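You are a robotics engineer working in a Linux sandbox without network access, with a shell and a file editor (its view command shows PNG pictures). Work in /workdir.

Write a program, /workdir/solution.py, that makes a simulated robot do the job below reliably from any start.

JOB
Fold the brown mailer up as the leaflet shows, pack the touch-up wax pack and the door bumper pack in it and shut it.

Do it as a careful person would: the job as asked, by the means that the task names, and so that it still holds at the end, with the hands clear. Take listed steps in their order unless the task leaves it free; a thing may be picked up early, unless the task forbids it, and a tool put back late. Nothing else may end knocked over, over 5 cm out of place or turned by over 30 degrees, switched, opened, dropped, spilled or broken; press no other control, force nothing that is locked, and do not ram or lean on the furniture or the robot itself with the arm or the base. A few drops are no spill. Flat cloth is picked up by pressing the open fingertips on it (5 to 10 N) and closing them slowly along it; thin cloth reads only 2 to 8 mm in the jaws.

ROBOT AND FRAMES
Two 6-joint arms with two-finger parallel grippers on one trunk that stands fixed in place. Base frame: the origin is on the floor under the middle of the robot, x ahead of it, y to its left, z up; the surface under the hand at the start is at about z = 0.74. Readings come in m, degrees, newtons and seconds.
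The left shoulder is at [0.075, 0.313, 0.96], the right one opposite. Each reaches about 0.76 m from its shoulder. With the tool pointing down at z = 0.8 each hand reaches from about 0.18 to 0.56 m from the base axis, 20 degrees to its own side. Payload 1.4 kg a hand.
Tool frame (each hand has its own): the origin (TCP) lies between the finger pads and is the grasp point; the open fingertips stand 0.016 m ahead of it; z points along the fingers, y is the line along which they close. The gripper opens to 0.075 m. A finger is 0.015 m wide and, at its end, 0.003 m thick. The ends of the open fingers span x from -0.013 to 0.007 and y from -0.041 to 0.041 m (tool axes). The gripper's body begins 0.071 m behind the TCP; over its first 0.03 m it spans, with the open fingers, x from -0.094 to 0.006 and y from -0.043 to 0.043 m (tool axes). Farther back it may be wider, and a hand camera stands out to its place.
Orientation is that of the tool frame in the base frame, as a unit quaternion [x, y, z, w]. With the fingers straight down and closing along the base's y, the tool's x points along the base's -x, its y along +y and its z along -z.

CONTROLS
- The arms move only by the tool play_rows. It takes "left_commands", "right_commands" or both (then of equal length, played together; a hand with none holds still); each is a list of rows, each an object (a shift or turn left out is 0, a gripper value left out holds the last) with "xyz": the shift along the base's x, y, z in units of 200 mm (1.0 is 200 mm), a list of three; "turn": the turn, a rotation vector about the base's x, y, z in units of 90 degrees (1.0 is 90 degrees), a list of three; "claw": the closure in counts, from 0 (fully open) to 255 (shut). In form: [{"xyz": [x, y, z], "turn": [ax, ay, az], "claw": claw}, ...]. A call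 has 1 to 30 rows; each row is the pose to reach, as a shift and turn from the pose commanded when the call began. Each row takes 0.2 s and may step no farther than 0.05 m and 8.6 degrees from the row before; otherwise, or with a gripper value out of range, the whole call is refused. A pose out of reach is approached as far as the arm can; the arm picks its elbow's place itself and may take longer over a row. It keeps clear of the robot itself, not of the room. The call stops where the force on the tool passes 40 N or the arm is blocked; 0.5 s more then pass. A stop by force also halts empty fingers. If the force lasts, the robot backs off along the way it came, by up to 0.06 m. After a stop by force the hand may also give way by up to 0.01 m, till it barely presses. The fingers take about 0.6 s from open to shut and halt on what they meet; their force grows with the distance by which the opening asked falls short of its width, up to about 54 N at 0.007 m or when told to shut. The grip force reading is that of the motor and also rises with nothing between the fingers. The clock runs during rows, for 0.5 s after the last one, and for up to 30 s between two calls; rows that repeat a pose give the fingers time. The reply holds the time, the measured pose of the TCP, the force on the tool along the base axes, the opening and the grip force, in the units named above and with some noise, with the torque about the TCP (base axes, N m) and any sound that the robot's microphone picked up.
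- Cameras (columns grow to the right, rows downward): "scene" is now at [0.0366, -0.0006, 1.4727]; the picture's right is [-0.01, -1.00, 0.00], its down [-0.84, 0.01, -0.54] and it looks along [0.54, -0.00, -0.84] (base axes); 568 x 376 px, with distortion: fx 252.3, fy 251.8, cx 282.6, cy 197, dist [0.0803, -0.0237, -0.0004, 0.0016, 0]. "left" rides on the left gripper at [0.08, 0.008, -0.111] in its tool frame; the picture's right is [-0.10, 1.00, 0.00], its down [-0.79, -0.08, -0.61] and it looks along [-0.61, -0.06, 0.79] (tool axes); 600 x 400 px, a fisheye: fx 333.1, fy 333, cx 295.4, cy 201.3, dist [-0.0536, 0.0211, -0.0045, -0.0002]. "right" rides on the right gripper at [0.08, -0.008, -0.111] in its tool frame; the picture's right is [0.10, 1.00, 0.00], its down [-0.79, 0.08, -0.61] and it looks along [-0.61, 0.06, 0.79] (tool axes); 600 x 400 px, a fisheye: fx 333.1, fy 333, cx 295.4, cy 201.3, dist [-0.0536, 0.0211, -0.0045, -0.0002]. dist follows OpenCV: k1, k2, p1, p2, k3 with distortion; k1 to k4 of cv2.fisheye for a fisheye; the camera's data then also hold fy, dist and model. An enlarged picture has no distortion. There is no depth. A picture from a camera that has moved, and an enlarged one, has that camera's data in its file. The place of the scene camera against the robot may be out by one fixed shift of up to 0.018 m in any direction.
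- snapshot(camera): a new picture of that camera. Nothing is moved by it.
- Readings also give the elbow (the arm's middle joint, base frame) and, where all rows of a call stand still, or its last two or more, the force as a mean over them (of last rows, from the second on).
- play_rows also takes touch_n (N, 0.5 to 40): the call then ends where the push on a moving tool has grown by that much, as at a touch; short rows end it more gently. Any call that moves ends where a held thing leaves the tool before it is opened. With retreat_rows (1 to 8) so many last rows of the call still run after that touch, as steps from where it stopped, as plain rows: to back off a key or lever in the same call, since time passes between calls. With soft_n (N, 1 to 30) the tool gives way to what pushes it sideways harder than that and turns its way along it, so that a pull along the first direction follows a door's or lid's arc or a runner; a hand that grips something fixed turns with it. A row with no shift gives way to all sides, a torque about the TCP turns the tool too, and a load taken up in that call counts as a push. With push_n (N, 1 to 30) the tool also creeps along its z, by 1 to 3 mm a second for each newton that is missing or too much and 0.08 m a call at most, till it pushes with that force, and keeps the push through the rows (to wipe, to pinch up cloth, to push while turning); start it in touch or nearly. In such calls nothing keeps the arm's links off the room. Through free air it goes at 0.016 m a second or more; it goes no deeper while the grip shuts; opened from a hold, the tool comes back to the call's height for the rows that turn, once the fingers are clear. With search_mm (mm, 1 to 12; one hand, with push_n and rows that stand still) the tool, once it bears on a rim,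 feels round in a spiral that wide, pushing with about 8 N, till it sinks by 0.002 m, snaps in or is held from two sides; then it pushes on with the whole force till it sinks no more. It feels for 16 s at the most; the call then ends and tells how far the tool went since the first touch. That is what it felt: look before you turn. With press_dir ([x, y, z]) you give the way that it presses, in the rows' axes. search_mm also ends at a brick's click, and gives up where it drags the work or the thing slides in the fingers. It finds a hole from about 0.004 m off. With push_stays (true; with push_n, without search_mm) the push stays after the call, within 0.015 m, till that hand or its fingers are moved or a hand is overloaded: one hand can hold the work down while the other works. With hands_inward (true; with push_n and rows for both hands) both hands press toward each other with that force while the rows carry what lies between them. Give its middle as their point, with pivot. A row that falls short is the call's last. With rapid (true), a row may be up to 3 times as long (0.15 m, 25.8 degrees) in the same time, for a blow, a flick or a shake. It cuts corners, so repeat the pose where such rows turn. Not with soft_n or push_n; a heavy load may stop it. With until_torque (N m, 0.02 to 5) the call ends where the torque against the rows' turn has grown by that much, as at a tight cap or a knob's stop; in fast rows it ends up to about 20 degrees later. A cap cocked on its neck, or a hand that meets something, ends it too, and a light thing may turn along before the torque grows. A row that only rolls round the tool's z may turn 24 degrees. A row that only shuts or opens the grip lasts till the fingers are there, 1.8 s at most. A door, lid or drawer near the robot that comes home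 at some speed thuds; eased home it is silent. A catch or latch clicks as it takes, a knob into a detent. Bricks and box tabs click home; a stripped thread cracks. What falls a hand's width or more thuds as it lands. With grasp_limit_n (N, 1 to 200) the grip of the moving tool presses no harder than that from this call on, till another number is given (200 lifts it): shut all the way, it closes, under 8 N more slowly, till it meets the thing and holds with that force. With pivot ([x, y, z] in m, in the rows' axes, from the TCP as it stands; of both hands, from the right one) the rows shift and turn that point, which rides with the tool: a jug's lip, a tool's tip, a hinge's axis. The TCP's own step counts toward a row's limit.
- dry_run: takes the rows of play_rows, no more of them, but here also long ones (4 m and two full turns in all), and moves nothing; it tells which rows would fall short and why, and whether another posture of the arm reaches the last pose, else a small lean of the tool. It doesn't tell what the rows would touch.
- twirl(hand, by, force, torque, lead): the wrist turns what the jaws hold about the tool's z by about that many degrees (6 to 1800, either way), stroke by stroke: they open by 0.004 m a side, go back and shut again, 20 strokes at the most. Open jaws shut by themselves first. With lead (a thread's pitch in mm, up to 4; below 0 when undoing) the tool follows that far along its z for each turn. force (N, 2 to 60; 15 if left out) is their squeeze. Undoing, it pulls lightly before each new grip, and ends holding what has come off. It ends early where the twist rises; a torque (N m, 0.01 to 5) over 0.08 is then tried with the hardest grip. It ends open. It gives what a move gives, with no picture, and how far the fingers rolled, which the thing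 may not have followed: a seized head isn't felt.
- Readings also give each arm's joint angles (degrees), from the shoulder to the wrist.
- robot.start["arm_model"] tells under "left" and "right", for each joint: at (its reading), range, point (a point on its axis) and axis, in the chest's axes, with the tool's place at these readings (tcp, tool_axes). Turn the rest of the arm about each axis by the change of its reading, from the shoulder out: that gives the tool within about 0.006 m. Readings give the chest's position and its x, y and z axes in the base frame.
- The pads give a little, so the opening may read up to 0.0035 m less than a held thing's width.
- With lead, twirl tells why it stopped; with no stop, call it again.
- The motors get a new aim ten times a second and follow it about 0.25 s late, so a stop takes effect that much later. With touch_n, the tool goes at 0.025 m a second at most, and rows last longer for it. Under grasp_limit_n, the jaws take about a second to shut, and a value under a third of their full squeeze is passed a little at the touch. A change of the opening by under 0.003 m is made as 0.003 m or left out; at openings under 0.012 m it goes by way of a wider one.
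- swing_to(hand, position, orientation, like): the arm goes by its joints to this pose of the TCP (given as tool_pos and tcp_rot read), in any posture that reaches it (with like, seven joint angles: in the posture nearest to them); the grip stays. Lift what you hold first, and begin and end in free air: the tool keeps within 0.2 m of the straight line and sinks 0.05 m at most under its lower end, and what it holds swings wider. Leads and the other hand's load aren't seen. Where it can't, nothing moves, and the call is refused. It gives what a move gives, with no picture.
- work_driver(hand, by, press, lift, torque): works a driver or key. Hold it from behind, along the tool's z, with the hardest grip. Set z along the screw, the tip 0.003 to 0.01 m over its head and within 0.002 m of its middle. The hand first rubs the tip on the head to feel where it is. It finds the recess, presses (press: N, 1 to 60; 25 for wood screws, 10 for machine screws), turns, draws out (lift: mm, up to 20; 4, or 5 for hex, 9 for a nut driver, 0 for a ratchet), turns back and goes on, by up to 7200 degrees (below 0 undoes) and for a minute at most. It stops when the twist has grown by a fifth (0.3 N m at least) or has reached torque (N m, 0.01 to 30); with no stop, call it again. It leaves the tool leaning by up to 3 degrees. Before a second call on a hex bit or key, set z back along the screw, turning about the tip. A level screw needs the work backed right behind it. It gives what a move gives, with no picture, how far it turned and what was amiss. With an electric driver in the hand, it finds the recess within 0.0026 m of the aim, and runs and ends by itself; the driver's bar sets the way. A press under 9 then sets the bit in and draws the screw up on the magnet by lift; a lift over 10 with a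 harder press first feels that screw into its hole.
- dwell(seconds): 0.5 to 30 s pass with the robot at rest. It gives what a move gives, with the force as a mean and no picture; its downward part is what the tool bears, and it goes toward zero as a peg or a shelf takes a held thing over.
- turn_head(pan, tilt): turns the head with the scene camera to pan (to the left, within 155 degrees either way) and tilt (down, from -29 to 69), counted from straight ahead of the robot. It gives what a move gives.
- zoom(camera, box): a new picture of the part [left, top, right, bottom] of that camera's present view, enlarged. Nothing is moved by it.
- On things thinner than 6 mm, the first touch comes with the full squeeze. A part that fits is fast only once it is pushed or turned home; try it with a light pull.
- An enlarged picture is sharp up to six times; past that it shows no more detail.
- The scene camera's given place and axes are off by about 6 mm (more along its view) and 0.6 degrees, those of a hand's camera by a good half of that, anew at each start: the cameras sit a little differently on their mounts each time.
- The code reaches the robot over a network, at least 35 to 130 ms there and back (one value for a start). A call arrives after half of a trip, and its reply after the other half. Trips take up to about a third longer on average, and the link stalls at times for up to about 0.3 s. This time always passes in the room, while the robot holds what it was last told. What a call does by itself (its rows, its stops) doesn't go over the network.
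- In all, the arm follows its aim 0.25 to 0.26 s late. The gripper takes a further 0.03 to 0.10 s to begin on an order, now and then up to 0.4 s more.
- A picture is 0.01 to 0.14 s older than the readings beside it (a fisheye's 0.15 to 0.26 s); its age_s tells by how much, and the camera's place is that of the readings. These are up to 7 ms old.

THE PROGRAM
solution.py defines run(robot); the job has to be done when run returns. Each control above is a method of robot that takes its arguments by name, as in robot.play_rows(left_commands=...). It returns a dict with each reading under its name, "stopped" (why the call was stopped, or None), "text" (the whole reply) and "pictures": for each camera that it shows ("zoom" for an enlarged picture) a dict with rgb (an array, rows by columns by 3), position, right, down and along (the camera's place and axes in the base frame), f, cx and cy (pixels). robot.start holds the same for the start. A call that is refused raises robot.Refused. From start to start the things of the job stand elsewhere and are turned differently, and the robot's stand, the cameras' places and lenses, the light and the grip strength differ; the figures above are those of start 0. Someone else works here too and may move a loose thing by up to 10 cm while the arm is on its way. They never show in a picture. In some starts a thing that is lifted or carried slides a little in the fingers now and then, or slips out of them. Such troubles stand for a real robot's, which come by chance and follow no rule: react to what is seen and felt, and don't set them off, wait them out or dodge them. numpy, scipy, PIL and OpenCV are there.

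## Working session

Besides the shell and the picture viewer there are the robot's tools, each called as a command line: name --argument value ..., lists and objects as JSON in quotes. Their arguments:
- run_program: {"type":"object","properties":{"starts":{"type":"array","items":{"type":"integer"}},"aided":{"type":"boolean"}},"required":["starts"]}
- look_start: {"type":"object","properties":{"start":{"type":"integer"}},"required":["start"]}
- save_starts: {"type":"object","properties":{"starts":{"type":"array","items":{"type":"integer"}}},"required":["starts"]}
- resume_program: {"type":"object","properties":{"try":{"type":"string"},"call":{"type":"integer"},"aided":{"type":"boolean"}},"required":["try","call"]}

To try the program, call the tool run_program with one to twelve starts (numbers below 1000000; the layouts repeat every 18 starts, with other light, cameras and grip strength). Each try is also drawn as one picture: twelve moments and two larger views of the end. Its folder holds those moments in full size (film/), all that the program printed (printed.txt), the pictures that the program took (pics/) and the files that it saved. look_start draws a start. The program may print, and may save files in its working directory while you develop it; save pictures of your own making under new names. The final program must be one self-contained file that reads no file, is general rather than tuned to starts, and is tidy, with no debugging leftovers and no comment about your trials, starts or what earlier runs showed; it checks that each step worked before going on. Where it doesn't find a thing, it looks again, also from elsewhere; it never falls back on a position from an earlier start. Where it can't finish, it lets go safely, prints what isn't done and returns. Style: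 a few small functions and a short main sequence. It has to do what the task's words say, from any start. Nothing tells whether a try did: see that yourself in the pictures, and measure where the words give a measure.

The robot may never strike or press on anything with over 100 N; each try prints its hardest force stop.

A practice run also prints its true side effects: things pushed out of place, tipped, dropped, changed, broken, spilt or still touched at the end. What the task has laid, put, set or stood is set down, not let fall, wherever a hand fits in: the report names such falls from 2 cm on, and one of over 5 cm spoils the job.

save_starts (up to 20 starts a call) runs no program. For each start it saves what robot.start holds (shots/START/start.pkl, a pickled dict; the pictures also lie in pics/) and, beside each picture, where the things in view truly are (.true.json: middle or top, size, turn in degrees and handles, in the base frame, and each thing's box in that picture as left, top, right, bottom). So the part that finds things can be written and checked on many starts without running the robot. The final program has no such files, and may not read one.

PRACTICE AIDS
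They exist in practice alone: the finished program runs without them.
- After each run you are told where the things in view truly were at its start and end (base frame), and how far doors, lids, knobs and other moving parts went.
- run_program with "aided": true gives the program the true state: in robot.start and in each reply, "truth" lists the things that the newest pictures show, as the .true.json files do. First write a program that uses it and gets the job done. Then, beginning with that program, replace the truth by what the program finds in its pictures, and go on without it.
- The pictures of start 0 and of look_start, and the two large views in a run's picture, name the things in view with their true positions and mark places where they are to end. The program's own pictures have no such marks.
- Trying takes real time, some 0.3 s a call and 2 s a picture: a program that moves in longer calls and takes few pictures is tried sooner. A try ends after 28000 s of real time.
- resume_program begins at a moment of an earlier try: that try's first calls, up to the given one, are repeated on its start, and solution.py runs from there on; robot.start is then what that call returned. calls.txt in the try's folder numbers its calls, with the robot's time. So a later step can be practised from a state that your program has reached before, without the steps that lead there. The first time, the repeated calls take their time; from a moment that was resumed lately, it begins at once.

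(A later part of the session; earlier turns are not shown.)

View /workdir/tmp/m2.png

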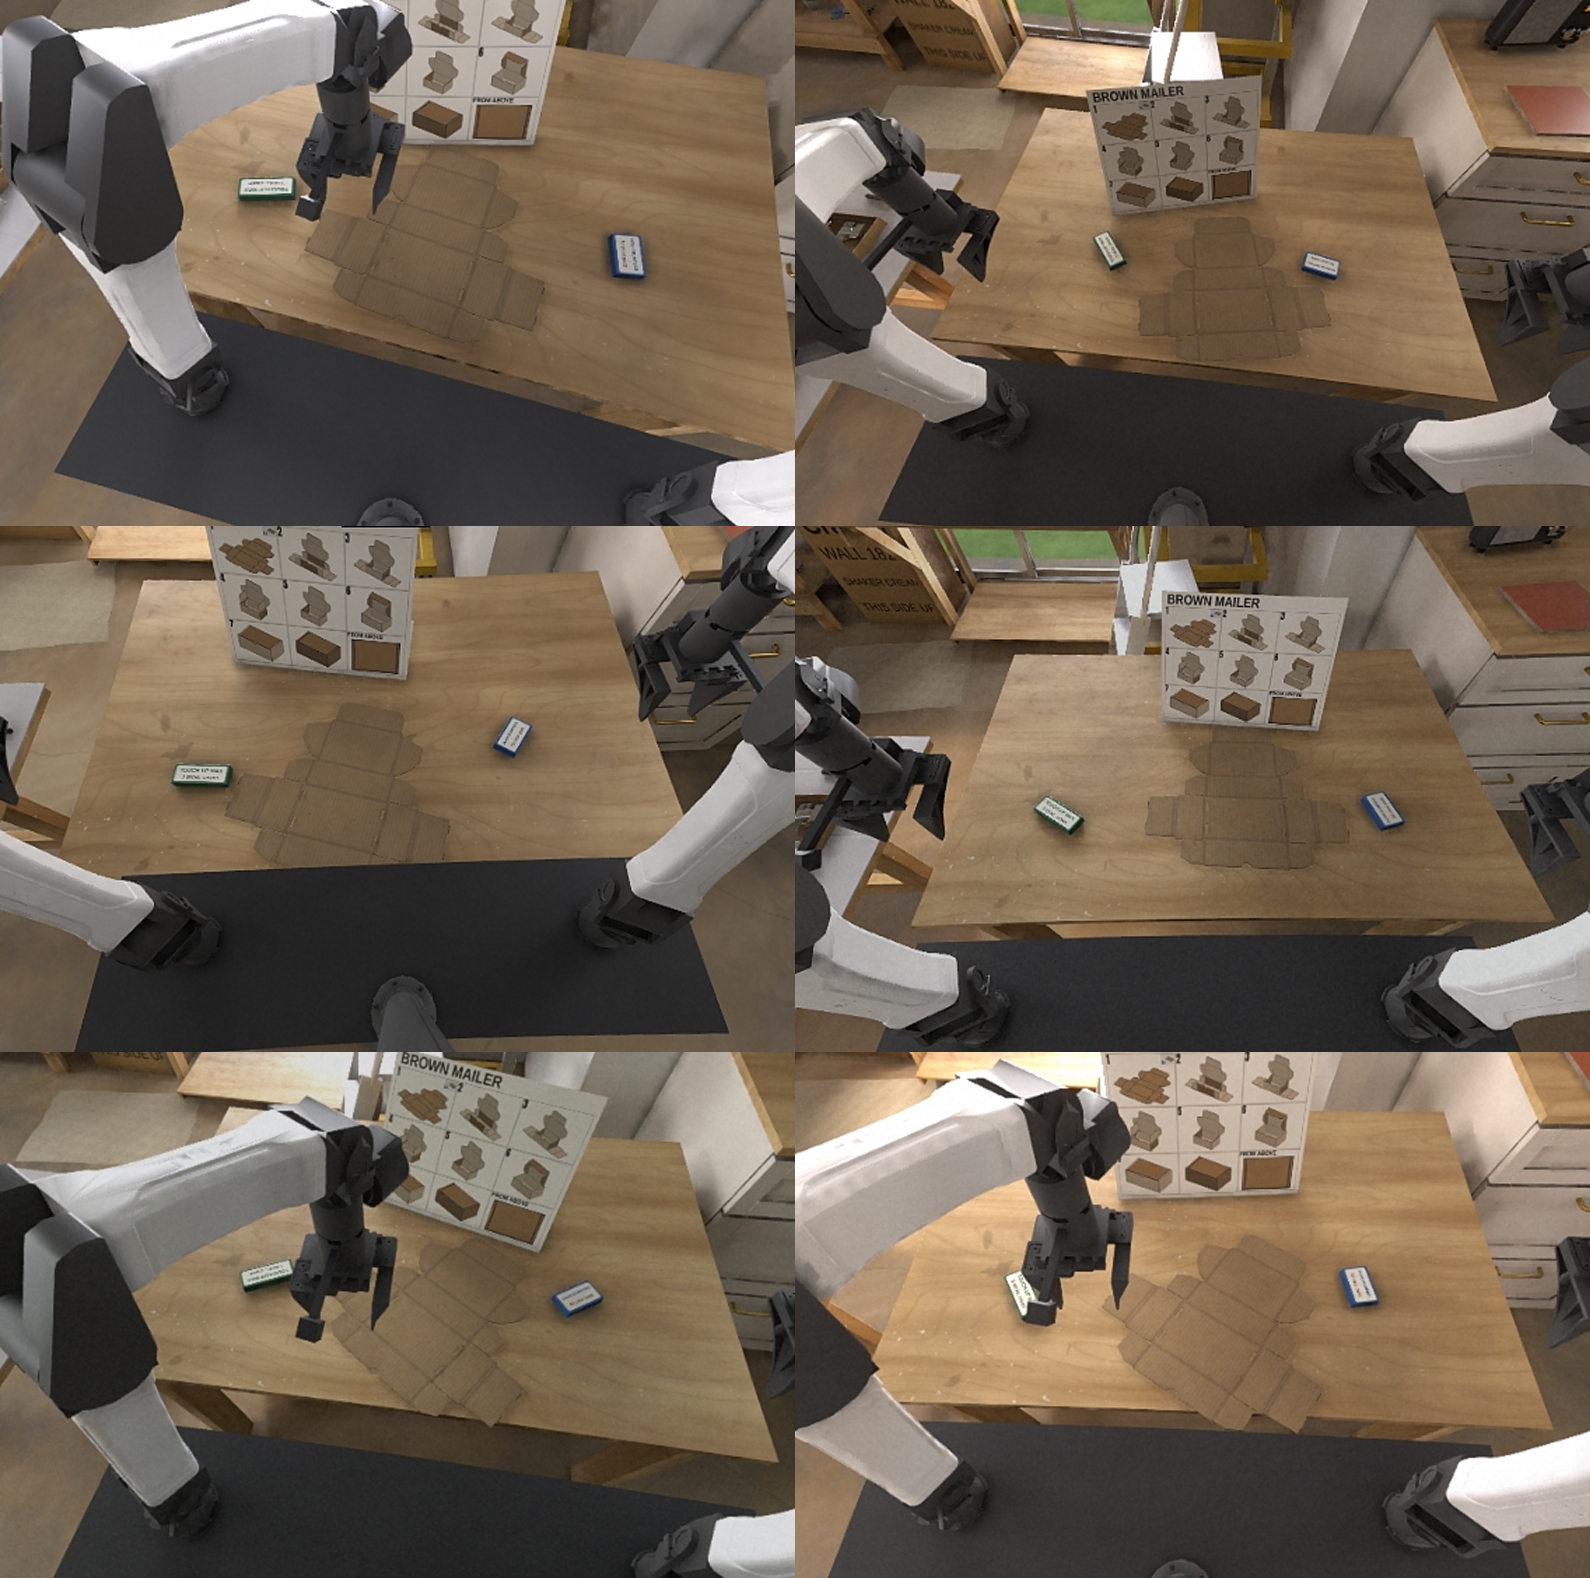

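```bash
cd /workdir; python3 -c "
import json,pickle
for s in range(18):
    d={}
    for c in ['scene','left','right']:
        for t in json.load(open(f'shots/{s}/pics/000_{c}.true.json'))['things']: d[t['name']]=t
    st=pickle.load(open(f'shots/{s}/start.pkl','rb'))
    print(s, st['chest position'], st['head pan, tilt'], st['left_tool_pos'], st['right_tool_pos'])
    for n,t in d.items():
        if 'mailer' in n or 'pack' in n:
            print('   ',n,{k:v for k,v in t.items() if k not in('name','box','tilt','foot_top_z','moves','shut_open','now')})
        else: print('    other',n,t.get('centre'))
"
```

```text
0 [-0.0001, -0.0, 0.9598] [-0.4, 57.3] [0.2989, 0.5563, 0.9548] [0.2807, -0.435, 0.9935]
    brown mailer {'centre': [0.442, 0.086, 0.741], 'size': [0.186, 0.113, 0.003], 'yaw': -133.0}
    touch-up wax pack {'centre': [0.494, 0.355, 0.749], 'size': [0.11, 0.045, 0.018], 'yaw': 70.0}
    brown mailer inside {'top': [0.445, 0.084, 0.743], 'size': [0.142, 0.086], 'yaw': -133.0}
    door bumper pack {'centre': [0.508, -0.324, 0.749], 'size': [0.085, 0.052, 0.018], 'yaw': -72.0}
    other cabinet hinge carton [0.42, 0.83, 0.832]
    other black bar pull [0.581, 0.75, 0.825]
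    brown mailer left front ear {'centre': [0.458, 0.229, 0.741], 'handles': [[0.474, 0.241, 0.741]], 'axis': [0.73, -0.69, 0.0], 'pivot': [0.439, 0.213, 0.741]}
    other cabinet face frame [0.082, 0.892, 0.834]
1 [-0.0, 0.0002, 0.96] [-8.9, 64.6] [0.2716, 0.4515, 1.0076] [0.293, -0.1574, 0.9849]
    brown mailer {'centre': [0.37, 0.027, 0.741], 'size': [0.186, 0.113, 0.003], 'yaw': -140.0}
    touch-up wax pack {'centre': [0.478, 0.242, 0.749], 'size': [0.11, 0.045, 0.018], 'yaw': 40.0}
    brown mailer inside {'top': [0.373, 0.024, 0.743], 'size': [0.142, 0.086], 'yaw': -140.0}
    door bumper pack {'centre': [0.482, -0.433, 0.749], 'size': [0.085, 0.052, 0.018], 'yaw': 128.0}
    brown mailer right back ear {'centre': [0.337, -0.113, 0.741], 'handles': [[0.319, -0.123, 0.741]], 'axis': [-0.64, 0.77, 0.0], 'pivot': [0.358, -0.099, 0.741]}
    brown mailer right wall top {'centre': [0.247, -0.075, 0.741], 'axis': [-0.64, 0.77, 0.0], 'pivot': [0.25, -0.073, 0.741]}
    brown mailer right inner wall {'centre': [0.221, -0.097, 0.741], 'handles': [[0.203, -0.112, 0.741]], 'axis': [-0.64, 0.77, 0.0], 'pivot': [0.245, -0.077, 0.741]}
    brown mailer right outer wall {'centre': [0.274, -0.053, 0.741], 'axis': [-0.64, 0.77, 0.0], 'pivot': [0.298, -0.033, 0.741]}
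    brown mailer right lid wing {'centre': [0.401, -0.175, 0.741], 'handles': [[0.391, -0.198, 0.741]], 'axis': [-0.64, 0.77, 0.0], 'pivot': [0.417, -0.158, 0.741]}
    brown mailer back wall {'centre': [0.426, -0.041, 0.741], 'axis': [-0.77, -0.64, 0.0], 'pivot': [0.406, -0.017, 0.741]}
    brown mailer right front ear {'centre': [0.226, 0.02, 0.741], 'handles': [[0.214, 0.005, 0.741]], 'axis': [-0.64, 0.77, 0.0], 'pivot': [0.244, 0.038, 0.741]}
    brown mailer lid {'centre': [0.481, -0.107, 0.741], 'axis': [-0.77, -0.64, 0.0], 'pivot': [0.446, -0.065, 0.741]}
    brown mailer tuck flap {'centre': [0.534, -0.171, 0.741], 'handles': [[0.547, -0.186, 0.741]], 'axis': [-0.77, -0.64, 0.0], 'pivot': [0.516, -0.149, 0.741]}
    brown mailer front wall {'centre': [0.314, 0.094, 0.741], 'axis': [0.77, 0.64, 0.0], 'pivot': [0.334, 0.07, 0.741]}
    brown mailer left back ear {'centre': [0.514, 0.034, 0.741], 'handles': [[0.526, 0.049, 0.741]], 'axis': [0.64, -0.77, 0.0], 'pivot': [0.496, 0.016, 0.741]}
    brown mailer left lid wing {'centre': [0.563, -0.04, 0.741], 'handles': [[0.587, -0.035, 0.741]], 'axis': [0.64, -0.77, 0.0], 'pivot': [0.543, -0.054, 0.741]}
2 [0.0, -0.0001, 0.9602] [-6.7, 55.6] [0.2247, 0.5002, 1.0184] [0.2932, -0.4195, 0.9505]
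    brown mailer {'centre': [0.396, 0.117, 0.741], 'size': [0.186, 0.113, 0.003], 'yaw': -86.0}
    touch-up wax pack {'centre': [0.554, 0.341, 0.749], 'size': [0.11, 0.045, 0.018], 'yaw': -168.0}
    brown mailer inside {'top': [0.4, 0.117, 0.743], 'size': [0.142, 0.086], 'yaw': -86.0}
    door bumper pack {'centre': [0.527, -0.211, 0.749], 'size': [0.085, 0.052, 0.018], 'yaw': 29.0}
    brown mailer left inner wall {'centre': [0.383, 0.31, 0.741], 'handles': [[0.381, 0.334, 0.741]], 'axis': [1.0, 0.07, 0.0], 'pivot': [0.385, 0.28, 0.741]}
    brown mailer left wall top {'centre': [0.385, 0.276, 0.741], 'axis': [1.0, 0.07, 0.0], 'pivot': [0.385, 0.273, 0.741]}
    brown mailer left front ear {'centre': [0.302, 0.226, 0.741], 'handles': [[0.304, 0.245, 0.741]], 'axis': [1.0, 0.07, 0.0], 'pivot': [0.301, 0.201, 0.741]}
    brown mailer left outer wall {'centre': [0.387, 0.241, 0.741], 'axis': [1.0, 0.07, 0.0], 'pivot': [0.39, 0.21, 0.741]}
    brown mailer right inner wall {'centre': [0.408, -0.077, 0.741], 'handles': [[0.41, -0.1, 0.741]], 'axis': [-1.0, -0.07, 0.0], 'pivot': [0.406, -0.046, 0.741]}
    brown mailer right wall top {'centre': [0.406, -0.043, 0.741], 'axis': [-1.0, -0.07, 0.0], 'pivot': [0.406, -0.039, 0.741]}
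3 [-0.0001, 0.0002, 0.9601] [-7.6, 62.3] [0.329, 0.0725, 0.9527] [0.3023, -0.2527, 1.0017]
    brown mailer {'centre': [0.319, -0.107, 0.741], 'size': [0.186, 0.113, 0.003], 'yaw': -87.0}
    touch-up wax pack {'centre': [0.411, 0.267, 0.749], 'size': [0.11, 0.045, 0.018], 'yaw': -139.0}
    brown mailer inside {'top': [0.323, -0.107, 0.743], 'size': [0.142, 0.086], 'yaw': -87.0}
    door bumper pack {'centre': [0.466, -0.354, 0.749], 'size': [0.085, 0.052, 0.018], 'yaw': -143.0}
    brown mailer left inner wall {'centre': [0.31, 0.087, 0.741], 'handles': [[0.309, 0.11, 0.741]], 'axis': [1.0, 0.05, 0.0], 'pivot': [0.311, 0.056, 0.741]}
    brown mailer left wall top {'centre': [0.311, 0.053, 0.741], 'axis': [1.0, 0.05, 0.0], 'pivot': [0.311, 0.049, 0.741]}
    brown mailer left outer wall {'centre': [0.313, 0.018, 0.741], 'axis': [1.0, 0.05, 0.0], 'pivot': [0.314, -0.014, 0.741]}
    brown mailer left back ear {'centre': [0.4, 0.012, 0.741], 'handles': [[0.395, 0.031, 0.741]], 'axis': [1.0, 0.05, 0.0], 'pivot': [0.403, -0.013, 0.741]}
    brown mailer left front ear {'centre': [0.227, 0.004, 0.741], 'handles': [[0.23, 0.023, 0.741]], 'axis': [1.0, 0.05, 0.0], 'pivot': [0.226, -0.022, 0.741]}
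    brown mailer right wall top {'centre': [0.326, -0.267, 0.741], 'axis': [-1.0, -0.05, 0.0], 'pivot': [0.326, -0.263, 0.741]}
    brown mailer right outer wall {'centre': [0.325, -0.232, 0.741], 'axis': [-1.0, -0.05, 0.0], 'pivot': [0.323, -0.2, 0.741]}
    brown mailer right inner wall {'centre': [0.328, -0.301, 0.741], 'handles': [[0.329, -0.324, 0.741]], 'axis': [-1.0, -0.05, 0.0], 'pivot': [0.327, -0.27, 0.741]}
    brown mailer right front ear {'centre': [0.238, -0.226, 0.741], 'handles': [[0.243, -0.245, 0.741]], 'axis': [-1.0, -0.05, 0.0], 'pivot': [0.234, -0.201, 0.741]}
    brown mailer left lid wing {'centre': [0.488, 0.006, 0.741], 'handles': [[0.499, 0.03, 0.741]], 'axis': [1.0, 0.05, 0.0], 'pivot': [0.488, -0.017, 0.741]}
    brown mailer right back ear {'centre': [0.411, -0.218, 0.741], 'handles': [[0.408, -0.237, 0.741]], 'axis': [-1.0, -0.05, 0.0], 'pivot': [0.412, -0.193, 0.741]}
    brown mailer back wall {'centre': [0.407, -0.103, 0.741], 'axis': [0.05, -1.0, 0.0], 'pivot': [0.375, -0.104, 0.741]}
4 [-0.0001, 0.0001, 0.96] [-4.8, 64.1] [0.2665, 0.4633, 0.9515] [0.3135, -0.1136, 0.9538]
    brown mailer {'centre': [0.346, 0.018, 0.741], 'size': [0.186, 0.113, 0.003], 'yaw': -85.0}
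    touch-up wax pack {'centre': [0.447, 0.283, 0.749], 'size': [0.11, 0.045, 0.018], 'yaw': -163.0}
    brown mailer inside {'top': [0.35, 0.018, 0.743], 'size': [0.142, 0.086], 'yaw': -85.0}
    door bumper pack {'centre': [0.393, -0.366, 0.749], 'size': [0.085, 0.052, 0.018], 'yaw': 134.0}
    brown mailer right outer wall {'centre': [0.357, -0.106, 0.741], 'axis': [-1.0, -0.08, 0.0], 'pivot': [0.354, -0.075, 0.741]}
    brown mailer right front ear {'centre': [0.27, -0.104, 0.741], 'handles': [[0.275, -0.123, 0.741]], 'axis': [-1.0, -0.08, 0.0], 'pivot': [0.265, -0.079, 0.741]}
    brown mailer right wall top {'centre': [0.36, -0.141, 0.741], 'axis': [-1.0, -0.08, 0.0], 'pivot': [0.359, -0.138, 0.741]}
    brown mailer right inner wall {'centre': [0.363, -0.175, 0.741], 'handles': [[0.365, -0.198, 0.741]], 'axis': [-1.0, -0.08, 0.0], 'pivot': [0.36, -0.144, 0.741]}
    brown mailer right back ear {'centre': [0.442, -0.089, 0.741], 'handles': [[0.44, -0.109, 0.741]], 'axis': [-1.0, -0.08, 0.0], 'pivot': [0.442, -0.064, 0.741]}
    brown mailer front wall {'centre': [0.259, 0.011, 0.741], 'axis': [-0.08, 1.0, 0.0], 'pivot': [0.29, 0.013, 0.741]}
    brown mailer back wall {'centre': [0.434, 0.026, 0.741], 'axis': [0.08, -1.0, 0.0], 'pivot': [0.403, 0.023, 0.741]}
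    brown mailer right lid wing {'centre': [0.529, -0.072, 0.741], 'handles': [[0.543, -0.094, 0.741]], 'axis': [-1.0, -0.08, 0.0], 'pivot': [0.525, -0.049, 0.741]}
    brown mailer left front ear {'centre': [0.25, 0.125, 0.741], 'handles': [[0.252, 0.145, 0.741]], 'axis': [1.0, 0.08, 0.0], 'pivot': [0.25, 0.1, 0.741]}
    brown mailer lid {'centre': [0.52, 0.033, 0.741], 'axis': [0.08, -1.0, 0.0], 'pivot': [0.465, 0.028, 0.741]}
    brown mailer left outer wall {'centre': [0.336, 0.143, 0.741], 'axis': [1.0, 0.08, 0.0], 'pivot': [0.338, 0.111, 0.741]}
    other black bar pull [0.481, 0.7, 0.825]
5 [-0.0, 0.0002, 0.9599] [1.8, 68.8] [0.2206, 0.5097, 1.0239] [0.3236, -0.0787, 0.9539]
    brown mailer {'centre': [0.371, 0.11, 0.741], 'size': [0.186, 0.113, 0.003], 'yaw': -70.0}
    touch-up wax pack {'centre': [0.443, 0.44, 0.749], 'size': [0.11, 0.045, 0.018], 'yaw': -108.0}
    brown mailer inside {'top': [0.375, 0.111, 0.743], 'size': [0.142, 0.086], 'yaw': -70.0}
    door bumper pack {'centre': [0.47, -0.278, 0.749], 'size': [0.085, 0.052, 0.018], 'yaw': -66.0}
    brown mailer right front ear {'centre': [0.33, -0.028, 0.741], 'handles': [[0.34, -0.045, 0.741]], 'axis': [-0.94, -0.35, 0.0], 'pivot': [0.319, -0.005, 0.741]}
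    brown mailer right wall top {'centre': [0.427, -0.04, 0.741], 'axis': [-0.94, -0.35, 0.0], 'pivot': [0.425, -0.037, 0.741]}
    brown mailer right inner wall {'centre': [0.438, -0.072, 0.741], 'handles': [[0.447, -0.094, 0.741]], 'axis': [-0.94, -0.35, 0.0], 'pivot': [0.428, -0.043, 0.741]}
    brown mailer right outer wall {'centre': [0.414, -0.007, 0.741], 'axis': [-0.94, -0.35, 0.0], 'pivot': [0.403, 0.022, 0.741]}
    brown mailer front wall {'centre': [0.289, 0.079, 0.741], 'axis': [-0.35, 0.94, 0.0], 'pivot': [0.318, 0.09, 0.741]}
    brown mailer right back ear {'centre': [0.492, 0.032, 0.741], 'handles': [[0.495, 0.013, 0.741]], 'axis': [-0.94, -0.35, 0.0], 'pivot': [0.486, 0.056, 0.741]}
    brown mailer back wall {'centre': [0.454, 0.14, 0.741], 'axis': [0.35, -0.94, 0.0], 'pivot': [0.424, 0.129, 0.741]}
    brown mailer left front ear {'centre': [0.25, 0.188, 0.741], 'handles': [[0.247, 0.207, 0.741]], 'axis': [0.94, 0.35, 0.0], 'pivot': [0.257, 0.163, 0.741]}
    brown mailer right lid wing {'centre': [0.572, 0.072, 0.741], 'handles': [[0.59, 0.054, 0.741]], 'axis': [-0.94, -0.35, 0.0], 'pivot': [0.562, 0.093, 0.741]}
    brown mailer left inner wall {'centre': [0.304, 0.292, 0.741], 'handles': [[0.296, 0.314, 0.741]], 'axis': [0.94, 0.35, 0.0], 'pivot': [0.314, 0.263, 0.741]}
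    brown mailer left outer wall {'centre': [0.328, 0.227, 0.741], 'axis': [0.94, 0.35, 0.0], 'pivot': [0.339, 0.197, 0.741]}
    brown mailer left wall top {'centre': [0.316, 0.26, 0.741], 'axis': [0.94, 0.35, 0.0], 'pivot': [0.317, 0.256, 0.741]}
6 [0.0001, -0.0, 0.96] [-5.0, 65.6] [0.2688, 0.0525, 0.9531] [0.3123, -0.24, 0.9525]
    brown mailer {'centre': [0.307, -0.071, 0.741], 'size': [0.186, 0.113, 0.003], 'yaw': -114.0}
    touch-up wax pack {'centre': [0.434, 0.258, 0.749], 'size': [0.11, 0.045, 0.018], 'yaw': -87.0}
    brown mailer inside {'top': [0.311, -0.073, 0.743], 'size': [0.142, 0.086], 'yaw': -114.0}
    door bumper pack {'centre': [0.446, -0.473, 0.749], 'size': [0.085, 0.052, 0.018], 'yaw': -2.0}
    brown mailer left front ear {'centre': [0.276, 0.069, 0.741], 'handles': [[0.288, 0.085, 0.741]], 'axis': [0.91, -0.41, 0.0], 'pivot': [0.264, 0.047, 0.741]}
    brown mailer right back ear {'centre': [0.339, -0.212, 0.741], 'handles': [[0.327, -0.228, 0.741]], 'axis': [-0.91, 0.41, 0.0], 'pivot': [0.351, -0.19, 0.741]}
    brown mailer right wall top {'centre': [0.241, -0.217, 0.741], 'axis': [-0.91, 0.41, 0.0], 'pivot': [0.243, -0.214, 0.741]}
    brown mailer right outer wall {'centre': [0.256, -0.185, 0.741], 'axis': [-0.91, 0.41, 0.0], 'pivot': [0.269, -0.156, 0.741]}
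    brown mailer left outer wall {'centre': [0.359, 0.042, 0.741], 'axis': [0.91, -0.41, 0.0], 'pivot': [0.346, 0.013, 0.741]}
    brown mailer right inner wall {'centre': [0.227, -0.248, 0.741], 'handles': [[0.217, -0.269, 0.741]], 'axis': [-0.91, 0.41, 0.0], 'pivot': [0.24, -0.22, 0.741]}
    brown mailer front wall {'centre': [0.228, -0.035, 0.741], 'axis': [0.41, 0.91, 0.0], 'pivot': [0.256, -0.048, 0.741]}
    brown mailer left wall top {'centre': [0.374, 0.074, 0.741], 'axis': [0.91, -0.41, 0.0], 'pivot': [0.372, 0.071, 0.741]}
    brown mailer right lid wing {'centre': [0.423, -0.24, 0.741], 'handles': [[0.424, -0.265, 0.741]], 'axis': [-0.91, 0.41, 0.0], 'pivot': [0.431, -0.218, 0.741]}
    brown mailer left inner wall {'centre': [0.388, 0.105, 0.741], 'handles': [[0.398, 0.126, 0.741]], 'axis': [0.91, -0.41, 0.0], 'pivot': [0.375, 0.077, 0.741]}
    brown mailer back wall {'centre': [0.388, -0.108, 0.741], 'axis': [-0.41, -0.91, 0.0], 'pivot': [0.359, -0.095, 0.741]}
    brown mailer right front ear {'centre': [0.181, -0.14, 0.741], 'handles': [[0.176, -0.159, 0.741]], 'axis': [-0.91, 0.41, 0.0], 'pivot': [0.189, -0.116, 0.741]}
7 [-0.0001, 0.0, 0.96] [-4.8, 68.8] [0.3393, 0.2004, 0.9523] [0.3464, -0.495, 0.9535]
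    brown mailer {'centre': [0.441, 0.05, 0.741], 'size': [0.186, 0.113, 0.003], 'yaw': -98.0}
    touch-up wax pack {'centre': [0.524, 0.394, 0.749], 'size': [0.11, 0.045, 0.018], 'yaw': 113.0}
    brown mailer inside {'top': [0.445, 0.049, 0.743], 'size': [0.142, 0.086], 'yaw': -98.0}
    door bumper pack {'centre': [0.547, -0.296, 0.749], 'size': [0.085, 0.052, 0.018], 'yaw': -129.0}
    brown mailer left front ear {'centre': [0.37, 0.175, 0.741], 'handles': [[0.377, 0.194, 0.741]], 'axis': [0.99, -0.14, 0.0], 'pivot': [0.365, 0.151, 0.741]}
    brown mailer left outer wall {'centre': [0.458, 0.174, 0.741], 'axis': [0.99, -0.14, 0.0], 'pivot': [0.453, 0.142, 0.741]}
    brown mailer left wall top {'centre': [0.462, 0.208, 0.741], 'axis': [0.99, -0.14, 0.0], 'pivot': [0.462, 0.205, 0.741]}
    brown mailer left inner wall {'centre': [0.467, 0.242, 0.741], 'handles': [[0.47, 0.265, 0.741]], 'axis': [0.99, -0.14, 0.0], 'pivot': [0.463, 0.211, 0.741]}
    brown mailer front wall {'centre': [0.354, 0.062, 0.741], 'axis': [0.14, 0.99, 0.0], 'pivot': [0.385, 0.057, 0.741]}
    brown mailer left back ear {'centre': [0.542, 0.152, 0.741], 'handles': [[0.541, 0.172, 0.741]], 'axis': [0.99, -0.14, 0.0], 'pivot': [0.541, 0.127, 0.741]}
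    brown mailer back wall {'centre': [0.528, 0.038, 0.741], 'axis': [-0.14, -0.99, 0.0], 'pivot': [0.497, 0.042, 0.741]}
    brown mailer right front ear {'centre': [0.339, -0.052, 0.741], 'handles': [[0.341, -0.072, 0.741]], 'axis': [-0.99, 0.14, 0.0], 'pivot': [0.341, -0.027, 0.741]}
    brown mailer right outer wall {'centre': [0.424, -0.074, 0.741], 'axis': [-0.99, 0.14, 0.0], 'pivot': [0.428, -0.043, 0.741]}
    brown mailer left lid wing {'centre': [0.628, 0.13, 0.741], 'handles': [[0.642, 0.151, 0.741]], 'axis': [0.99, -0.14, 0.0], 'pivot': [0.623, 0.108, 0.741]}
< truncated lines 121-142 >
...0.741], 'axis': [-0.93, 0.38, 0.0], 'pivot': [0.235, -0.052, 0.741]}
    brown mailer right wall top {'centre': [0.21, -0.114, 0.741], 'axis': [-0.93, 0.38, 0.0], 'pivot': [0.211, -0.111, 0.741]}
    brown mailer lid {'centre': [0.432, -0.032, 0.741], 'axis': [-0.38, -0.93, 0.0], 'pivot': [0.381, -0.011, 0.741]}
    brown mailer left outer wall {'centre': [0.318, 0.15, 0.741], 'axis': [0.93, -0.38, 0.0], 'pivot': [0.306, 0.12, 0.741]}
    brown mailer right inner wall {'centre': [0.197, -0.146, 0.741], 'handles': [[0.188, -0.167, 0.741]], 'axis': [-0.93, 0.38, 0.0], 'pivot': [0.209, -0.117, 0.741]}
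    brown mailer left wall top {'centre': [0.331, 0.182, 0.741], 'axis': [0.93, -0.38, 0.0], 'pivot': [0.33, 0.179, 0.741]}
    brown mailer left front ear {'centre': [0.234, 0.173, 0.741], 'handles': [[0.245, 0.19, 0.741]], 'axis': [0.93, -0.38, 0.0], 'pivot': [0.222, 0.151, 0.741]}
    brown mailer left inner wall {'centre': [0.344, 0.214, 0.741], 'handles': [[0.353, 0.235, 0.741]], 'axis': [0.93, -0.38, 0.0], 'pivot': [0.332, 0.185, 0.741]}
    brown mailer left back ear {'centre': [0.394, 0.108, 0.741], 'handles': [[0.398, 0.127, 0.741]], 'axis': [0.93, -0.38, 0.0], 'pivot': [0.387, 0.084, 0.741]}
10 [-0.0, 0.0, 0.9601] [16.1, 59.9] [0.3758, 0.1999, 0.9529] [0.2848, -0.4332, 0.9506]
    brown mailer {'centre': [0.417, 0.057, 0.741], 'size': [0.186, 0.113, 0.003], 'yaw': -63.0}
    touch-up wax pack {'centre': [0.502, 0.408, 0.749], 'size': [0.11, 0.045, 0.018], 'yaw': -34.0}
    brown mailer inside {'top': [0.42, 0.059, 0.743], 'size': [0.142, 0.086], 'yaw': -63.0}
    door bumper pack {'centre': [0.56, -0.247, 0.749], 'size': [0.085, 0.052, 0.018], 'yaw': -110.0}
    brown mailer left wall top {'centre': [0.343, 0.199, 0.741], 'axis': [0.89, 0.46, 0.0], 'pivot': [0.345, 0.196, 0.741]}
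    brown mailer left outer wall {'centre': [0.359, 0.168, 0.741], 'axis': [0.89, 0.46, 0.0], 'pivot': [0.374, 0.14, 0.741]}
    brown mailer left inner wall {'centre': [0.327, 0.229, 0.741], 'handles': [[0.317, 0.25, 0.741]], 'axis': [0.89, 0.46, 0.0], 'pivot': [0.341, 0.202, 0.741]}
    brown mailer left back ear {'centre': [0.441, 0.199, 0.741], 'handles': [[0.428, 0.214, 0.741]], 'axis': [0.89, 0.46, 0.0], 'pivot': [0.454, 0.178, 0.741]}
    brown mailer left front ear {'centre': [0.287, 0.119, 0.741], 'handles': [[0.281, 0.138, 0.741]], 'axis': [0.89, 0.46, 0.0], 'pivot': [0.296, 0.096, 0.741]}
    brown mailer left lid wing {'centre': [0.523, 0.231, 0.741], 'handles': [[0.523, 0.256, 0.741]], 'axis': [0.89, 0.46, 0.0], 'pivot': [0.532, 0.209, 0.741]}
    brown mailer back wall {'centre': [0.495, 0.097, 0.741], 'axis': [0.46, -0.89, 0.0], 'pivot': [0.467, 0.083, 0.741]}
    brown mailer front wall {'centre': [0.339, 0.017, 0.741], 'axis': [-0.46, 0.89, 0.0], 'pivot': [0.366, 0.031, 0.741]}
    brown mailer lid {'centre': [0.571, 0.137, 0.741], 'axis': [0.46, -0.89, 0.0], 'pivot': [0.523, 0.112, 0.741]}
    brown mailer right back ear {'centre': [0.546, -0.005, 0.741], 'handles': [[0.552, -0.024, 0.741]], 'axis': [-0.89, -0.46, 0.0], 'pivot': [0.537, 0.018, 0.741]}
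    brown mailer tuck flap {'centre': [0.645, 0.175, 0.741], 'handles': [[0.663, 0.184, 0.741]], 'axis': [0.46, -0.89, 0.0], 'pivot': [0.62, 0.162, 0.741]}
    brown mailer right outer wall {'centre': [0.474, -0.054, 0.741], 'axis': [-0.89, -0.46, 0.0], 'pivot': [0.459, -0.026, 0.741]}
11 [0.0002, 0.0001, 0.96] [-2.9, 55.7] [0.3564, 0.4795, 0.9536] [0.2928, -0.5616, 0.9552]
    brown mailer {'centre': [0.404, -0.057, 0.741], 'size': [0.186, 0.113, 0.003], 'yaw': -54.0}
    touch-up wax pack {'centre': [0.473, 0.249, 0.749], 'size': [0.11, 0.045, 0.018], 'yaw': 162.0}
    brown mailer inside {'top': [0.407, -0.055, 0.743], 'size': [0.142, 0.086], 'yaw': -54.0}
    door bumper pack {'centre': [0.513, -0.408, 0.749], 'size': [0.085, 0.052, 0.018], 'yaw': 157.0}
    other black bar pull [0.531, 0.65, 0.825]
    other cabinet hinge carton [0.37, 0.73, 0.832]
    brown mailer right front ear {'centre': [0.402, -0.201, 0.741], 'handles': [[0.417, -0.215, 0.741]], 'axis': [-0.81, -0.59, 0.0], 'pivot': [0.386, -0.182, 0.741]}
    brown mailer left lid wing {'centre': [0.482, 0.131, 0.741], 'handles': [[0.478, 0.156, 0.741]], 'axis': [0.81, 0.59, 0.0], 'pivot': [0.494, 0.111, 0.741]}
    brown mailer left inner wall {'centre': [0.289, 0.099, 0.741], 'handles': [[0.275, 0.118, 0.741]], 'axis': [0.81, 0.59, 0.0], 'pivot': [0.307, 0.074, 0.741]}
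12 [-0.0001, -0.0, 0.9599] [15.4, 66.0] [0.3539, 0.1754, 0.9526] [0.3493, -0.4889, 0.9516]
    brown mailer {'centre': [0.381, 0.055, 0.741], 'size': [0.186, 0.113, 0.003], 'yaw': -96.0}
    touch-up wax pack {'centre': [0.463, 0.4, 0.749], 'size': [0.11, 0.045, 0.018], 'yaw': 107.0}
    brown mailer inside {'top': [0.385, 0.055, 0.743], 'size': [0.142, 0.086], 'yaw': -96.0}
    door bumper pack {'centre': [0.495, -0.31, 0.749], 'size': [0.085, 0.052, 0.018], 'yaw': -171.0}
    brown mailer left outer wall {'centre': [0.394, 0.179, 0.741], 'axis': [0.99, -0.11, 0.0], 'pivot': [0.391, 0.148, 0.741]}
    brown mailer left front ear {'centre': [0.307, 0.179, 0.741], 'handles': [[0.313, 0.198, 0.741]], 'axis': [0.99, -0.11, 0.0], 'pivot': [0.302, 0.154, 0.741]}
    brown mailer left wall top {'centre': [0.398, 0.214, 0.741], 'axis': [0.99, -0.11, 0.0], 'pivot': [0.397, 0.211, 0.741]}
    brown mailer left inner wall {'centre': [0.401, 0.248, 0.741], 'handles': [[0.404, 0.271, 0.741]], 'axis': [0.99, -0.11, 0.0], 'pivot': [0.398, 0.217, 0.741]}
    brown mailer front wall {'centre': [0.293, 0.064, 0.741], 'axis': [0.11, 0.99, 0.0], 'pivot': [0.324, 0.061, 0.741]}
    brown mailer left back ear {'centre': [0.479, 0.16, 0.741], 'handles': [[0.477, 0.18, 0.741]], 'axis': [0.99, -0.11, 0.0], 'pivot': [0.478, 0.135, 0.741]}
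    brown mailer back wall {'centre': [0.468, 0.046, 0.741], 'axis': [-0.11, -0.99, 0.0], 'pivot': [0.437, 0.049, 0.741]}
    brown mailer left lid wing {'centre': [0.566, 0.141, 0.741], 'handles': [[0.579, 0.163, 0.741]], 'axis': [0.99, -0.11, 0.0], 'pivot': [0.561, 0.118, 0.741]}
    brown mailer right front ear {'centre': [0.282, -0.05, 0.741], 'handles': [[0.284, -0.07, 0.741]], 'axis': [-0.99, 0.11, 0.0], 'pivot': [0.283, -0.025, 0.741]}
    brown mailer right outer wall {'centre': [0.367, -0.069, 0.741], 'axis': [-0.99, 0.11, 0.0], 'pivot': [0.371, -0.038, 0.741]}
    brown mailer lid {'centre': [0.554, 0.037, 0.741], 'axis': [-0.11, -0.99, 0.0], 'pivot': [0.499, 0.042, 0.741]}
    brown mailer right back ear {'centre': [0.455, -0.068, 0.741], 'handles': [[0.449, -0.087, 0.741]], 'axis': [-0.99, 0.11, 0.0], 'pivot': [0.459, -0.044, 0.741]}
13 [-0.0, -0.0001, 0.9599] [5.6, 60.6] [0.2837, 0.4348, 0.9517] [0.2394, -0.4886, 1.0074]
    brown mailer {'centre': [0.36, -0.082, 0.741], 'size': [0.186, 0.113, 0.003], 'yaw': -80.0}
    touch-up wax pack {'centre': [0.491, 0.249, 0.749], 'size': [0.11, 0.045, 0.018], 'yaw': 37.0}
    brown mailer inside {'top': [0.364, -0.081, 0.743], 'size': [0.142, 0.086], 'yaw': -80.0}
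    door bumper pack {'centre': [0.507, -0.299, 0.749], 'size': [0.085, 0.052, 0.018], 'yaw': 75.0}
    brown mailer right inner wall {'centre': [0.392, -0.273, 0.741], 'handles': [[0.396, -0.296, 0.741]], 'axis': [-0.99, -0.17, 0.0], 'pivot': [0.387, -0.243, 0.741]}
    brown mailer right front ear {'centre': [0.294, -0.21, 0.741], 'handles': [[0.301, -0.228, 0.741]], 'axis': [-0.99, -0.17, 0.0], 'pivot': [0.287, -0.185, 0.741]}
    brown mailer left inner wall {'centre': [0.328, 0.109, 0.741], 'handles': [[0.324, 0.132, 0.741]], 'axis': [0.99, 0.17, 0.0], 'pivot': [0.333, 0.079, 0.741]}
    brown mailer right wall top {'centre': [0.386, -0.24, 0.741], 'axis': [-0.99, -0.17, 0.0], 'pivot': [0.386, -0.236, 0.741]}
    brown mailer right outer wall {'centre': [0.381, -0.205, 0.741], 'axis': [-0.99, -0.17, 0.0], 'pivot': [0.375, -0.174, 0.741]}
    other black bar pull [0.531, 0.75, 0.825]
    brown mailer left wall top {'centre': [0.333, 0.076, 0.741], 'axis': [0.99, 0.17, 0.0], 'pivot': [0.334, 0.072, 0.741]}
    other cabinet hinge carton [0.37, 0.83, 0.832]
    brown mailer left outer wall {'centre': [0.339, 0.041, 0.741], 'axis': [0.99, 0.17, 0.0], 'pivot': [0.344, 0.01, 0.741]}
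14 [-0.0, -0.0001, 0.96] [-1.9, 67.0] [0.2598, 0.5856, 0.9529] [0.3777, -0.4468, 0.9513]
    brown mailer {'centre': [0.293, 0.115, 0.741], 'size': [0.186, 0.113, 0.003], 'yaw': -106.0}
    touch-up wax pack {'centre': [0.396, 0.398, 0.749], 'size': [0.11, 0.045, 0.018], 'yaw': -94.0}
    brown mailer inside {'top': [0.297, 0.114, 0.743], 'size': [0.142, 0.086], 'yaw': -106.0}
    door bumper pack {'centre': [0.469, -0.27, 0.749], 'size': [0.085, 0.052, 0.018], 'yaw': -34.0}
    other cabinet hinge carton [0.32, 0.88, 0.832]
    other black bar pull [0.481, 0.8, 0.825]
    brown mailer left inner wall {'centre': [0.347, 0.302, 0.741], 'handles': [[0.353, 0.324, 0.741]], 'axis': [0.96, -0.28, 0.0], 'pivot': [0.338, 0.272, 0.741]}
    brown mailer left wall top {'centre': [0.337, 0.269, 0.741], 'axis': [0.96, -0.28, 0.0], 'pivot': [0.336, 0.266, 0.741]}
    brown mailer left front ear {'centre': [0.242, 0.25, 0.741], 'handles': [[0.251, 0.267, 0.741]], 'axis': [0.96, -0.28, 0.0], 'pivot': [0.233, 0.226, 0.741]}
    brown mailer left outer wall {'centre': [0.328, 0.235, 0.741], 'axis': [0.96, -0.28, 0.0], 'pivot': [0.319, 0.205, 0.741]}
15 [0.0001, -0.0001, 0.96] [-0.8, 57.8] [0.2937, 0.417, 0.979] [0.2247, -0.5064, 0.9843]
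    brown mailer {'centre': [0.444, -0.122, 0.741], 'size': [0.186, 0.113, 0.003], 'yaw': -93.0}
    touch-up wax pack {'centre': [0.457, 0.304, 0.749], 'size': [0.11, 0.045, 0.018], 'yaw': -124.0}
    brown mailer inside {'top': [0.448, -0.122, 0.743], 'size': [0.142, 0.086], 'yaw': -93.0}
    door bumper pack {'centre': [0.457, -0.43, 0.749], 'size': [0.085, 0.052, 0.018], 'yaw': 15.0}
    brown mailer right inner wall {'centre': [0.433, -0.315, 0.741], 'handles': [[0.432, -0.339, 0.741]], 'axis': [-1.0, 0.06, 0.0], 'pivot': [0.435, -0.284, 0.741]}
    brown mailer right front ear {'centre': [0.351, -0.232, 0.741], 'handles': [[0.354, -0.251, 0.741]], 'axis': [-1.0, 0.06, 0.0], 'pivot': [0.351, -0.206, 0.741]}
    other black bar pull [0.531, 0.7, 0.825]
    brown mailer right wall top {'centre': [0.435, -0.281, 0.741], 'axis': [-1.0, 0.06, 0.0], 'pivot': [0.436, -0.278, 0.741]}
    other cabinet hinge carton [0.37, 0.78, 0.832]
    brown mailer right outer wall {'centre': [0.437, -0.246, 0.741], 'axis': [-1.0, 0.06, 0.0], 'pivot': [0.439, -0.215, 0.741]}
16 [0.0001, -0.0001, 0.9599] [7.4, 59.8] [0.3071, 0.128, 0.9788] [0.2748, -0.4491, 0.9839]
    brown mailer {'centre': [0.43, 0.034, 0.741], 'size': [0.186, 0.113, 0.003], 'yaw': -126.0}
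    touch-up wax pack {'centre': [0.526, 0.365, 0.749], 'size': [0.11, 0.045, 0.018], 'yaw': 117.0}
    brown mailer inside {'top': [0.433, 0.032, 0.743], 'size': [0.142, 0.086], 'yaw': -126.0}
    door bumper pack {'centre': [0.553, -0.285, 0.749], 'size': [0.085, 0.052, 0.018], 'yaw': -56.0}
    brown mailer front wall {'centre': [0.359, 0.085, 0.741], 'axis': [0.58, 0.81, 0.0], 'pivot': [0.384, 0.067, 0.741]}
    brown mailer left front ear {'centre': [0.427, 0.178, 0.741], 'handles': [[0.441, 0.192, 0.741]], 'axis': [0.81, -0.58, 0.0], 'pivot': [0.41, 0.159, 0.741]}
    brown mailer right front ear {'centre': [0.293, -0.009, 0.741], 'handles': [[0.285, -0.027, 0.741]], 'axis': [-0.81, 0.58, 0.0], 'pivot': [0.306, 0.013, 0.741]}
    brown mailer left outer wall {'centre': [0.503, 0.136, 0.741], 'axis': [0.81, -0.58, 0.0], 'pivot': [0.484, 0.11, 0.741]}
    brown mailer right outer wall {'centre': [0.358, -0.067, 0.741], 'axis': [-0.81, 0.58, 0.0], 'pivot': [0.376, -0.041, 0.741]}
    brown mailer left wall top {'centre': [0.523, 0.165, 0.741], 'axis': [0.81, -0.58, 0.0], 'pivot': [0.521, 0.162, 0.741]}
    brown mailer right wall top {'centre': [0.337, -0.096, 0.741], 'axis': [-0.81, 0.58, 0.0], 'pivot': [0.339, -0.093, 0.741]}
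    brown mailer back wall {'centre': [0.502, -0.017, 0.741], 'axis': [-0.58, -0.81, 0.0], 'pivot': [0.476, 0.002, 0.741]}
    brown mailer left inner wall {'centre': [0.543, 0.192, 0.741], 'handles': [[0.557, 0.211, 0.741]], 'axis': [0.81, -0.58, 0.0], 'pivot': [0.525, 0.167, 0.741]}
    brown mailer right inner wall {'centre': [0.317, -0.123, 0.741], 'handles': [[0.304, -0.142, 0.741]], 'axis': [-0.81, 0.58, 0.0], 'pivot': [0.335, -0.098, 0.741]}
    brown mailer left back ear {'centre': [0.568, 0.078, 0.741], 'handles': [[0.576, 0.096, 0.741]], 'axis': [0.81, -0.58, 0.0], 'pivot': [0.555, 0.056, 0.741]}
    brown mailer right back ear {'centre': [0.434, -0.109, 0.741], 'handles': [[0.419, -0.123, 0.741]], 'axis': [-0.81, 0.58, 0.0], 'pivot': [0.45, -0.09, 0.741]}
17 [-0.0, 0.0002, 0.96] [1.5, 64.1] [0.3046, 0.1386, 0.9865] [0.2554, -0.4741, 1.0166]
    brown mailer {'centre': [0.351, -0.031, 0.741], 'size': [0.186, 0.113, 0.003], 'yaw': -122.0}
    touch-up wax pack {'centre': [0.446, 0.342, 0.749], 'size': [0.11, 0.045, 0.018], 'yaw': -149.0}
    brown mailer inside {'top': [0.355, -0.033, 0.743], 'size': [0.142, 0.086], 'yaw': -122.0}
    door bumper pack {'centre': [0.493, -0.341, 0.749], 'size': [0.085, 0.052, 0.018], 'yaw': -170.0}
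    brown mailer left front ear {'centre': [0.339, 0.112, 0.741], 'handles': [[0.353, 0.127, 0.741]], 'axis': [0.85, -0.53, 0.0], 'pivot': [0.324, 0.092, 0.741]}
    brown mailer front wall {'centre': [0.277, 0.016, 0.741], 'axis': [0.53, 0.85, 0.0], 'pivot': [0.303, -0.001, 0.741]}
    brown mailer left outer wall {'centre': [0.418, 0.075, 0.741], 'axis': [0.85, -0.53, 0.0], 'pivot': [0.401, 0.048, 0.741]}
    brown mailer left wall top {'centre': [0.436, 0.104, 0.741], 'axis': [0.85, -0.53, 0.0], 'pivot': [0.434, 0.101, 0.741]}
    brown mailer left inner wall {'centre': [0.455, 0.133, 0.741], 'handles': [[0.467, 0.153, 0.741]], 'axis': [0.85, -0.53, 0.0], 'pivot': [0.438, 0.107, 0.741]}
    brown mailer left back ear {'centre': [0.486, 0.02, 0.741], 'handles': [[0.493, 0.038, 0.741]], 'axis': [0.85, -0.53, 0.0], 'pivot': [0.474, -0.002, 0.741]}
    brown mailer right front ear {'centre': [0.217, -0.082, 0.741], 'handles': [[0.21, -0.101, 0.741]], 'axis': [-0.85, 0.53, 0.0], 'pivot': [0.228, -0.06, 0.741]}
    brown mailer back wall {'centre': [0.426, -0.078, 0.741], 'axis': [-0.53, -0.85, 0.0], 'pivot': [0.399, -0.061, 0.741]}
    brown mailer right outer wall {'centre': [0.285, -0.137, 0.741], 'axis': [-0.85, 0.53, 0.0], 'pivot': [0.302, -0.11, 0.741]}
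    brown mailer right inner wall {'centre': [0.248, -0.196, 0.741], 'handles': [[0.235, -0.215, 0.741]], 'axis': [-0.85, 0.53, 0.0], 'pivot': [0.264, -0.169, 0.741]}
    brown mailer left lid wing {'centre': [0.555, -0.035, 0.741], 'handles': [[0.577, -0.022, 0.741]], 'axis': [0.85, -0.53, 0.0], 'pivot': [0.541, -0.054, 0.741]}
    brown mailer right wall top {'centre': [0.266, -0.167, 0.741], 'axis': [-0.85, 0.53, 0.0], 'pivot': [0.268, -0.163, 0.741]}
```

```bash
cd /workdir; cat > solution.py <<'E'
import numpy as np
def run(robot):
    robot.zoom(camera="scene", box=[235,45,370,148])
    for r in range(3):
        for c in range(3):
            x=240+c*39; y=58+r*28
            robot.zoom(camera="scene", box=[x-4,y-4,x+50,y+34])
    r=robot.zoom(camera="scene", box=[185,150,335,275])
    print({k:(v if k!='rgb' else v.shape) for k,v in r['pictures']['zoom'].items()})
    print(r['text'])
    print(r.get('truth'))
E
```

```text
(no output)
```

run_program --starts '[0]' --aided true

```text
start 0: the program ran to its end; ended at 1 s after 11 calls; force stops 0; side effects: none; picture: runs/002_start0/film.png
truly, at the start (base frame, m): brown mailer middle [0.442, 0.086, 0.741], turned -133.0 degrees; touch-up wax pack middle [0.494, 0.355, 0.749], turned 70.0 degrees; brown mailer inside top [0.445, 0.084, 0.743], turned -133.0 degrees; door bumper pack middle [0.508, -0.324, 0.749], turned -72.0 degrees; cabinet hinge carton middle [0.42, 0.83, 0.832], turned 180.0 degrees; black bar pull middle [0.581, 0.75, 0.825], turned -95.0 degrees; brown mailer left front ear middle [0.458, 0.229, 0.741], turned to -0.0 degrees (shut 90.0, open 0.0); cabinet face frame middle [0.082, 0.892, 0.834], turned -177.0 degrees
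truly, at the end (base frame, m): brown mailer middle [0.442, 0.086, 0.741], turned -133.0 degrees; touch-up wax pack middle [0.494, 0.355, 0.749], turned 70.0 degrees; brown mailer inside top [0.445, 0.084, 0.743], turned -133.0 degrees; door bumper pack middle [0.508, -0.324, 0.749], turned -72.0 degrees; cabinet hinge carton middle [0.42, 0.83, 0.832], turned 180.0 degrees; black bar pull middle [0.581, 0.75, 0.825], turned -95.0 degrees; brown mailer left front ear middle [0.458, 0.229, 0.741], turned to -0.0 degrees (shut 90.0, open 0.0); cabinet face frame middle [0.082, 0.892, 0.834], turned -177.0 degrees
truly, parts that move: brown mailer left front ear turns from 90 (shut) to 0 (open) degrees: -0 at the start, -0 to -0 on the way, -0 at the end
{'position': array([ 3.6600e-02, -6.0000e-04,  1.4727e+00]), 'right': array([-0.0074, -1.    ,  0.    ]), 'down': array([-0.8414,  0.0062, -0.5404]), 'along': array([ 0.5403, -0.004 , -0.8414]), 'f': 762.8, 'cx': 351.2, 'cy': 141.9, 'age_s': 0.022, 'rgb': (377, 568, 3)}
3.02 times; it has an f, cx and cy of its own
[{'name': 'brown mailer', 'centre': [0.442, 0.086, 0.741], 'size': [0.186, 0.113, 0.003], 'yaw': -133.0, 'tilt': 0, 'foot_top_z': [0.74, 0.743]}, {'name': 'touch-up wax pack', 'centre': [0.494, 0.355, 0.749], 'size': [0.11, 0.045, 0.018], 'yaw': 70.0, 'tilt': 0, 'foot_top_z': [0.74, 0.758]}, {'name': 'brown mailer inside', 'top': [0.445, 0.084, 0.743], 'size': [0.142, 0.086], 'yaw': -133.0}, {'name': 'door bumper pack', 'centre': [0.508, -0.324, 0.749], 'size': [0.085, 0.052, 0.018], 'yaw': -72.0, 'tilt': 0, 'foot_top_z': [0.74, 0.758]}, {'name': 'cabinet hinge carton', 'centre': [0.42, 0.83, 0.832], 'size': [0.172, 0.168, 0.025], 'yaw': 180.0, 'tilt': 0, 'foot_top_z': [0.82, 0.845]}, {'name': 'black bar pull',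 'centre': [0.581, 0.75, 0.825], 'size': [0.156, 0.036, 0.011], 'yaw': -95.0, 'tilt': 1, 'foot_top_z': [0.819, 0.831]}, {'name': 'brown mailer left front ear', 'centre': [0.458, 0.229, 0.741], 'handles': [[0.474, 0.241, 0.741]], 'moves': 'turns', 'axis': [0.73, -0.69, 0.0], 'pivot': [0.439, 0.213, 0.741], 'now': -0.0, 'shut_open': [90.0, 0.0]}, {'name': 'cabinet face frame', 'centre': [0.082, 0.892, 0.834], 'size': [0.46, 0.365, 0.028], 'yaw': -177.0, 'tilt': 0, 'foot_top_z': [0.82, 0.848]}]
```

```bash
cd /workdir; ls runs/002_start0 runs/002_start0/pics; cat runs/002_start0/calls.txt; python3 -c "
import cv2,glob,numpy as np
f=sorted(glob.glob('runs/002_start0/pics/*zoom.png'))
ims=[cv2.imread(x) for x in f]
print([i.shape for i in ims])
ims=[cv2.resize(i,(568,400)) for i in ims[1:10]]
cv2.imwrite('tmp/leaf.png',np.vstack([np.hstack(ims[k*3:k*3+3]) for k in range(3)]))
"
```

```text
runs/002_start0:
calls.txt
film
film.png
pics
printed.txt
solution.py

runs/002_start0/pics:
000_left.json
000_left.png
000_right.json
000_right.png
000_scene.json
000_scene.png
001_zoom.json
001_zoom.png
002_zoom.json
002_zoom.png
003_zoom.json
003_zoom.png
004_zoom.json
004_zoom.png
005_zoom.json
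005_zoom.png
006_zoom.json
006_zoom.png
007_zoom.json
007_zoom.png
008_zoom.json
008_zoom.png
009_zoom.json
009_zoom.png
010_zoom.json
010_zoom.png
011_zoom.json
011_zoom.png
1 0.1 s zoom
2 0.1 s zoom
3 0.2 s zoom
4 0.3 s zoom
5 0.3 s zoom
6 0.4 s zoom
7 0.5 s zoom
8 0.5 s zoom
9 0.6 s zoom
10 0.7 s zoom
11 0.7 s zoom
[(377, 568, 3), (377, 568, 3), (377, 568, 3), (377, 568, 3), (377, 568, 3), (377, 568, 3), (377, 568, 3), (377, 568, 3), (377, 568, 3), (377, 568, 3), (377, 568, 3)]
```

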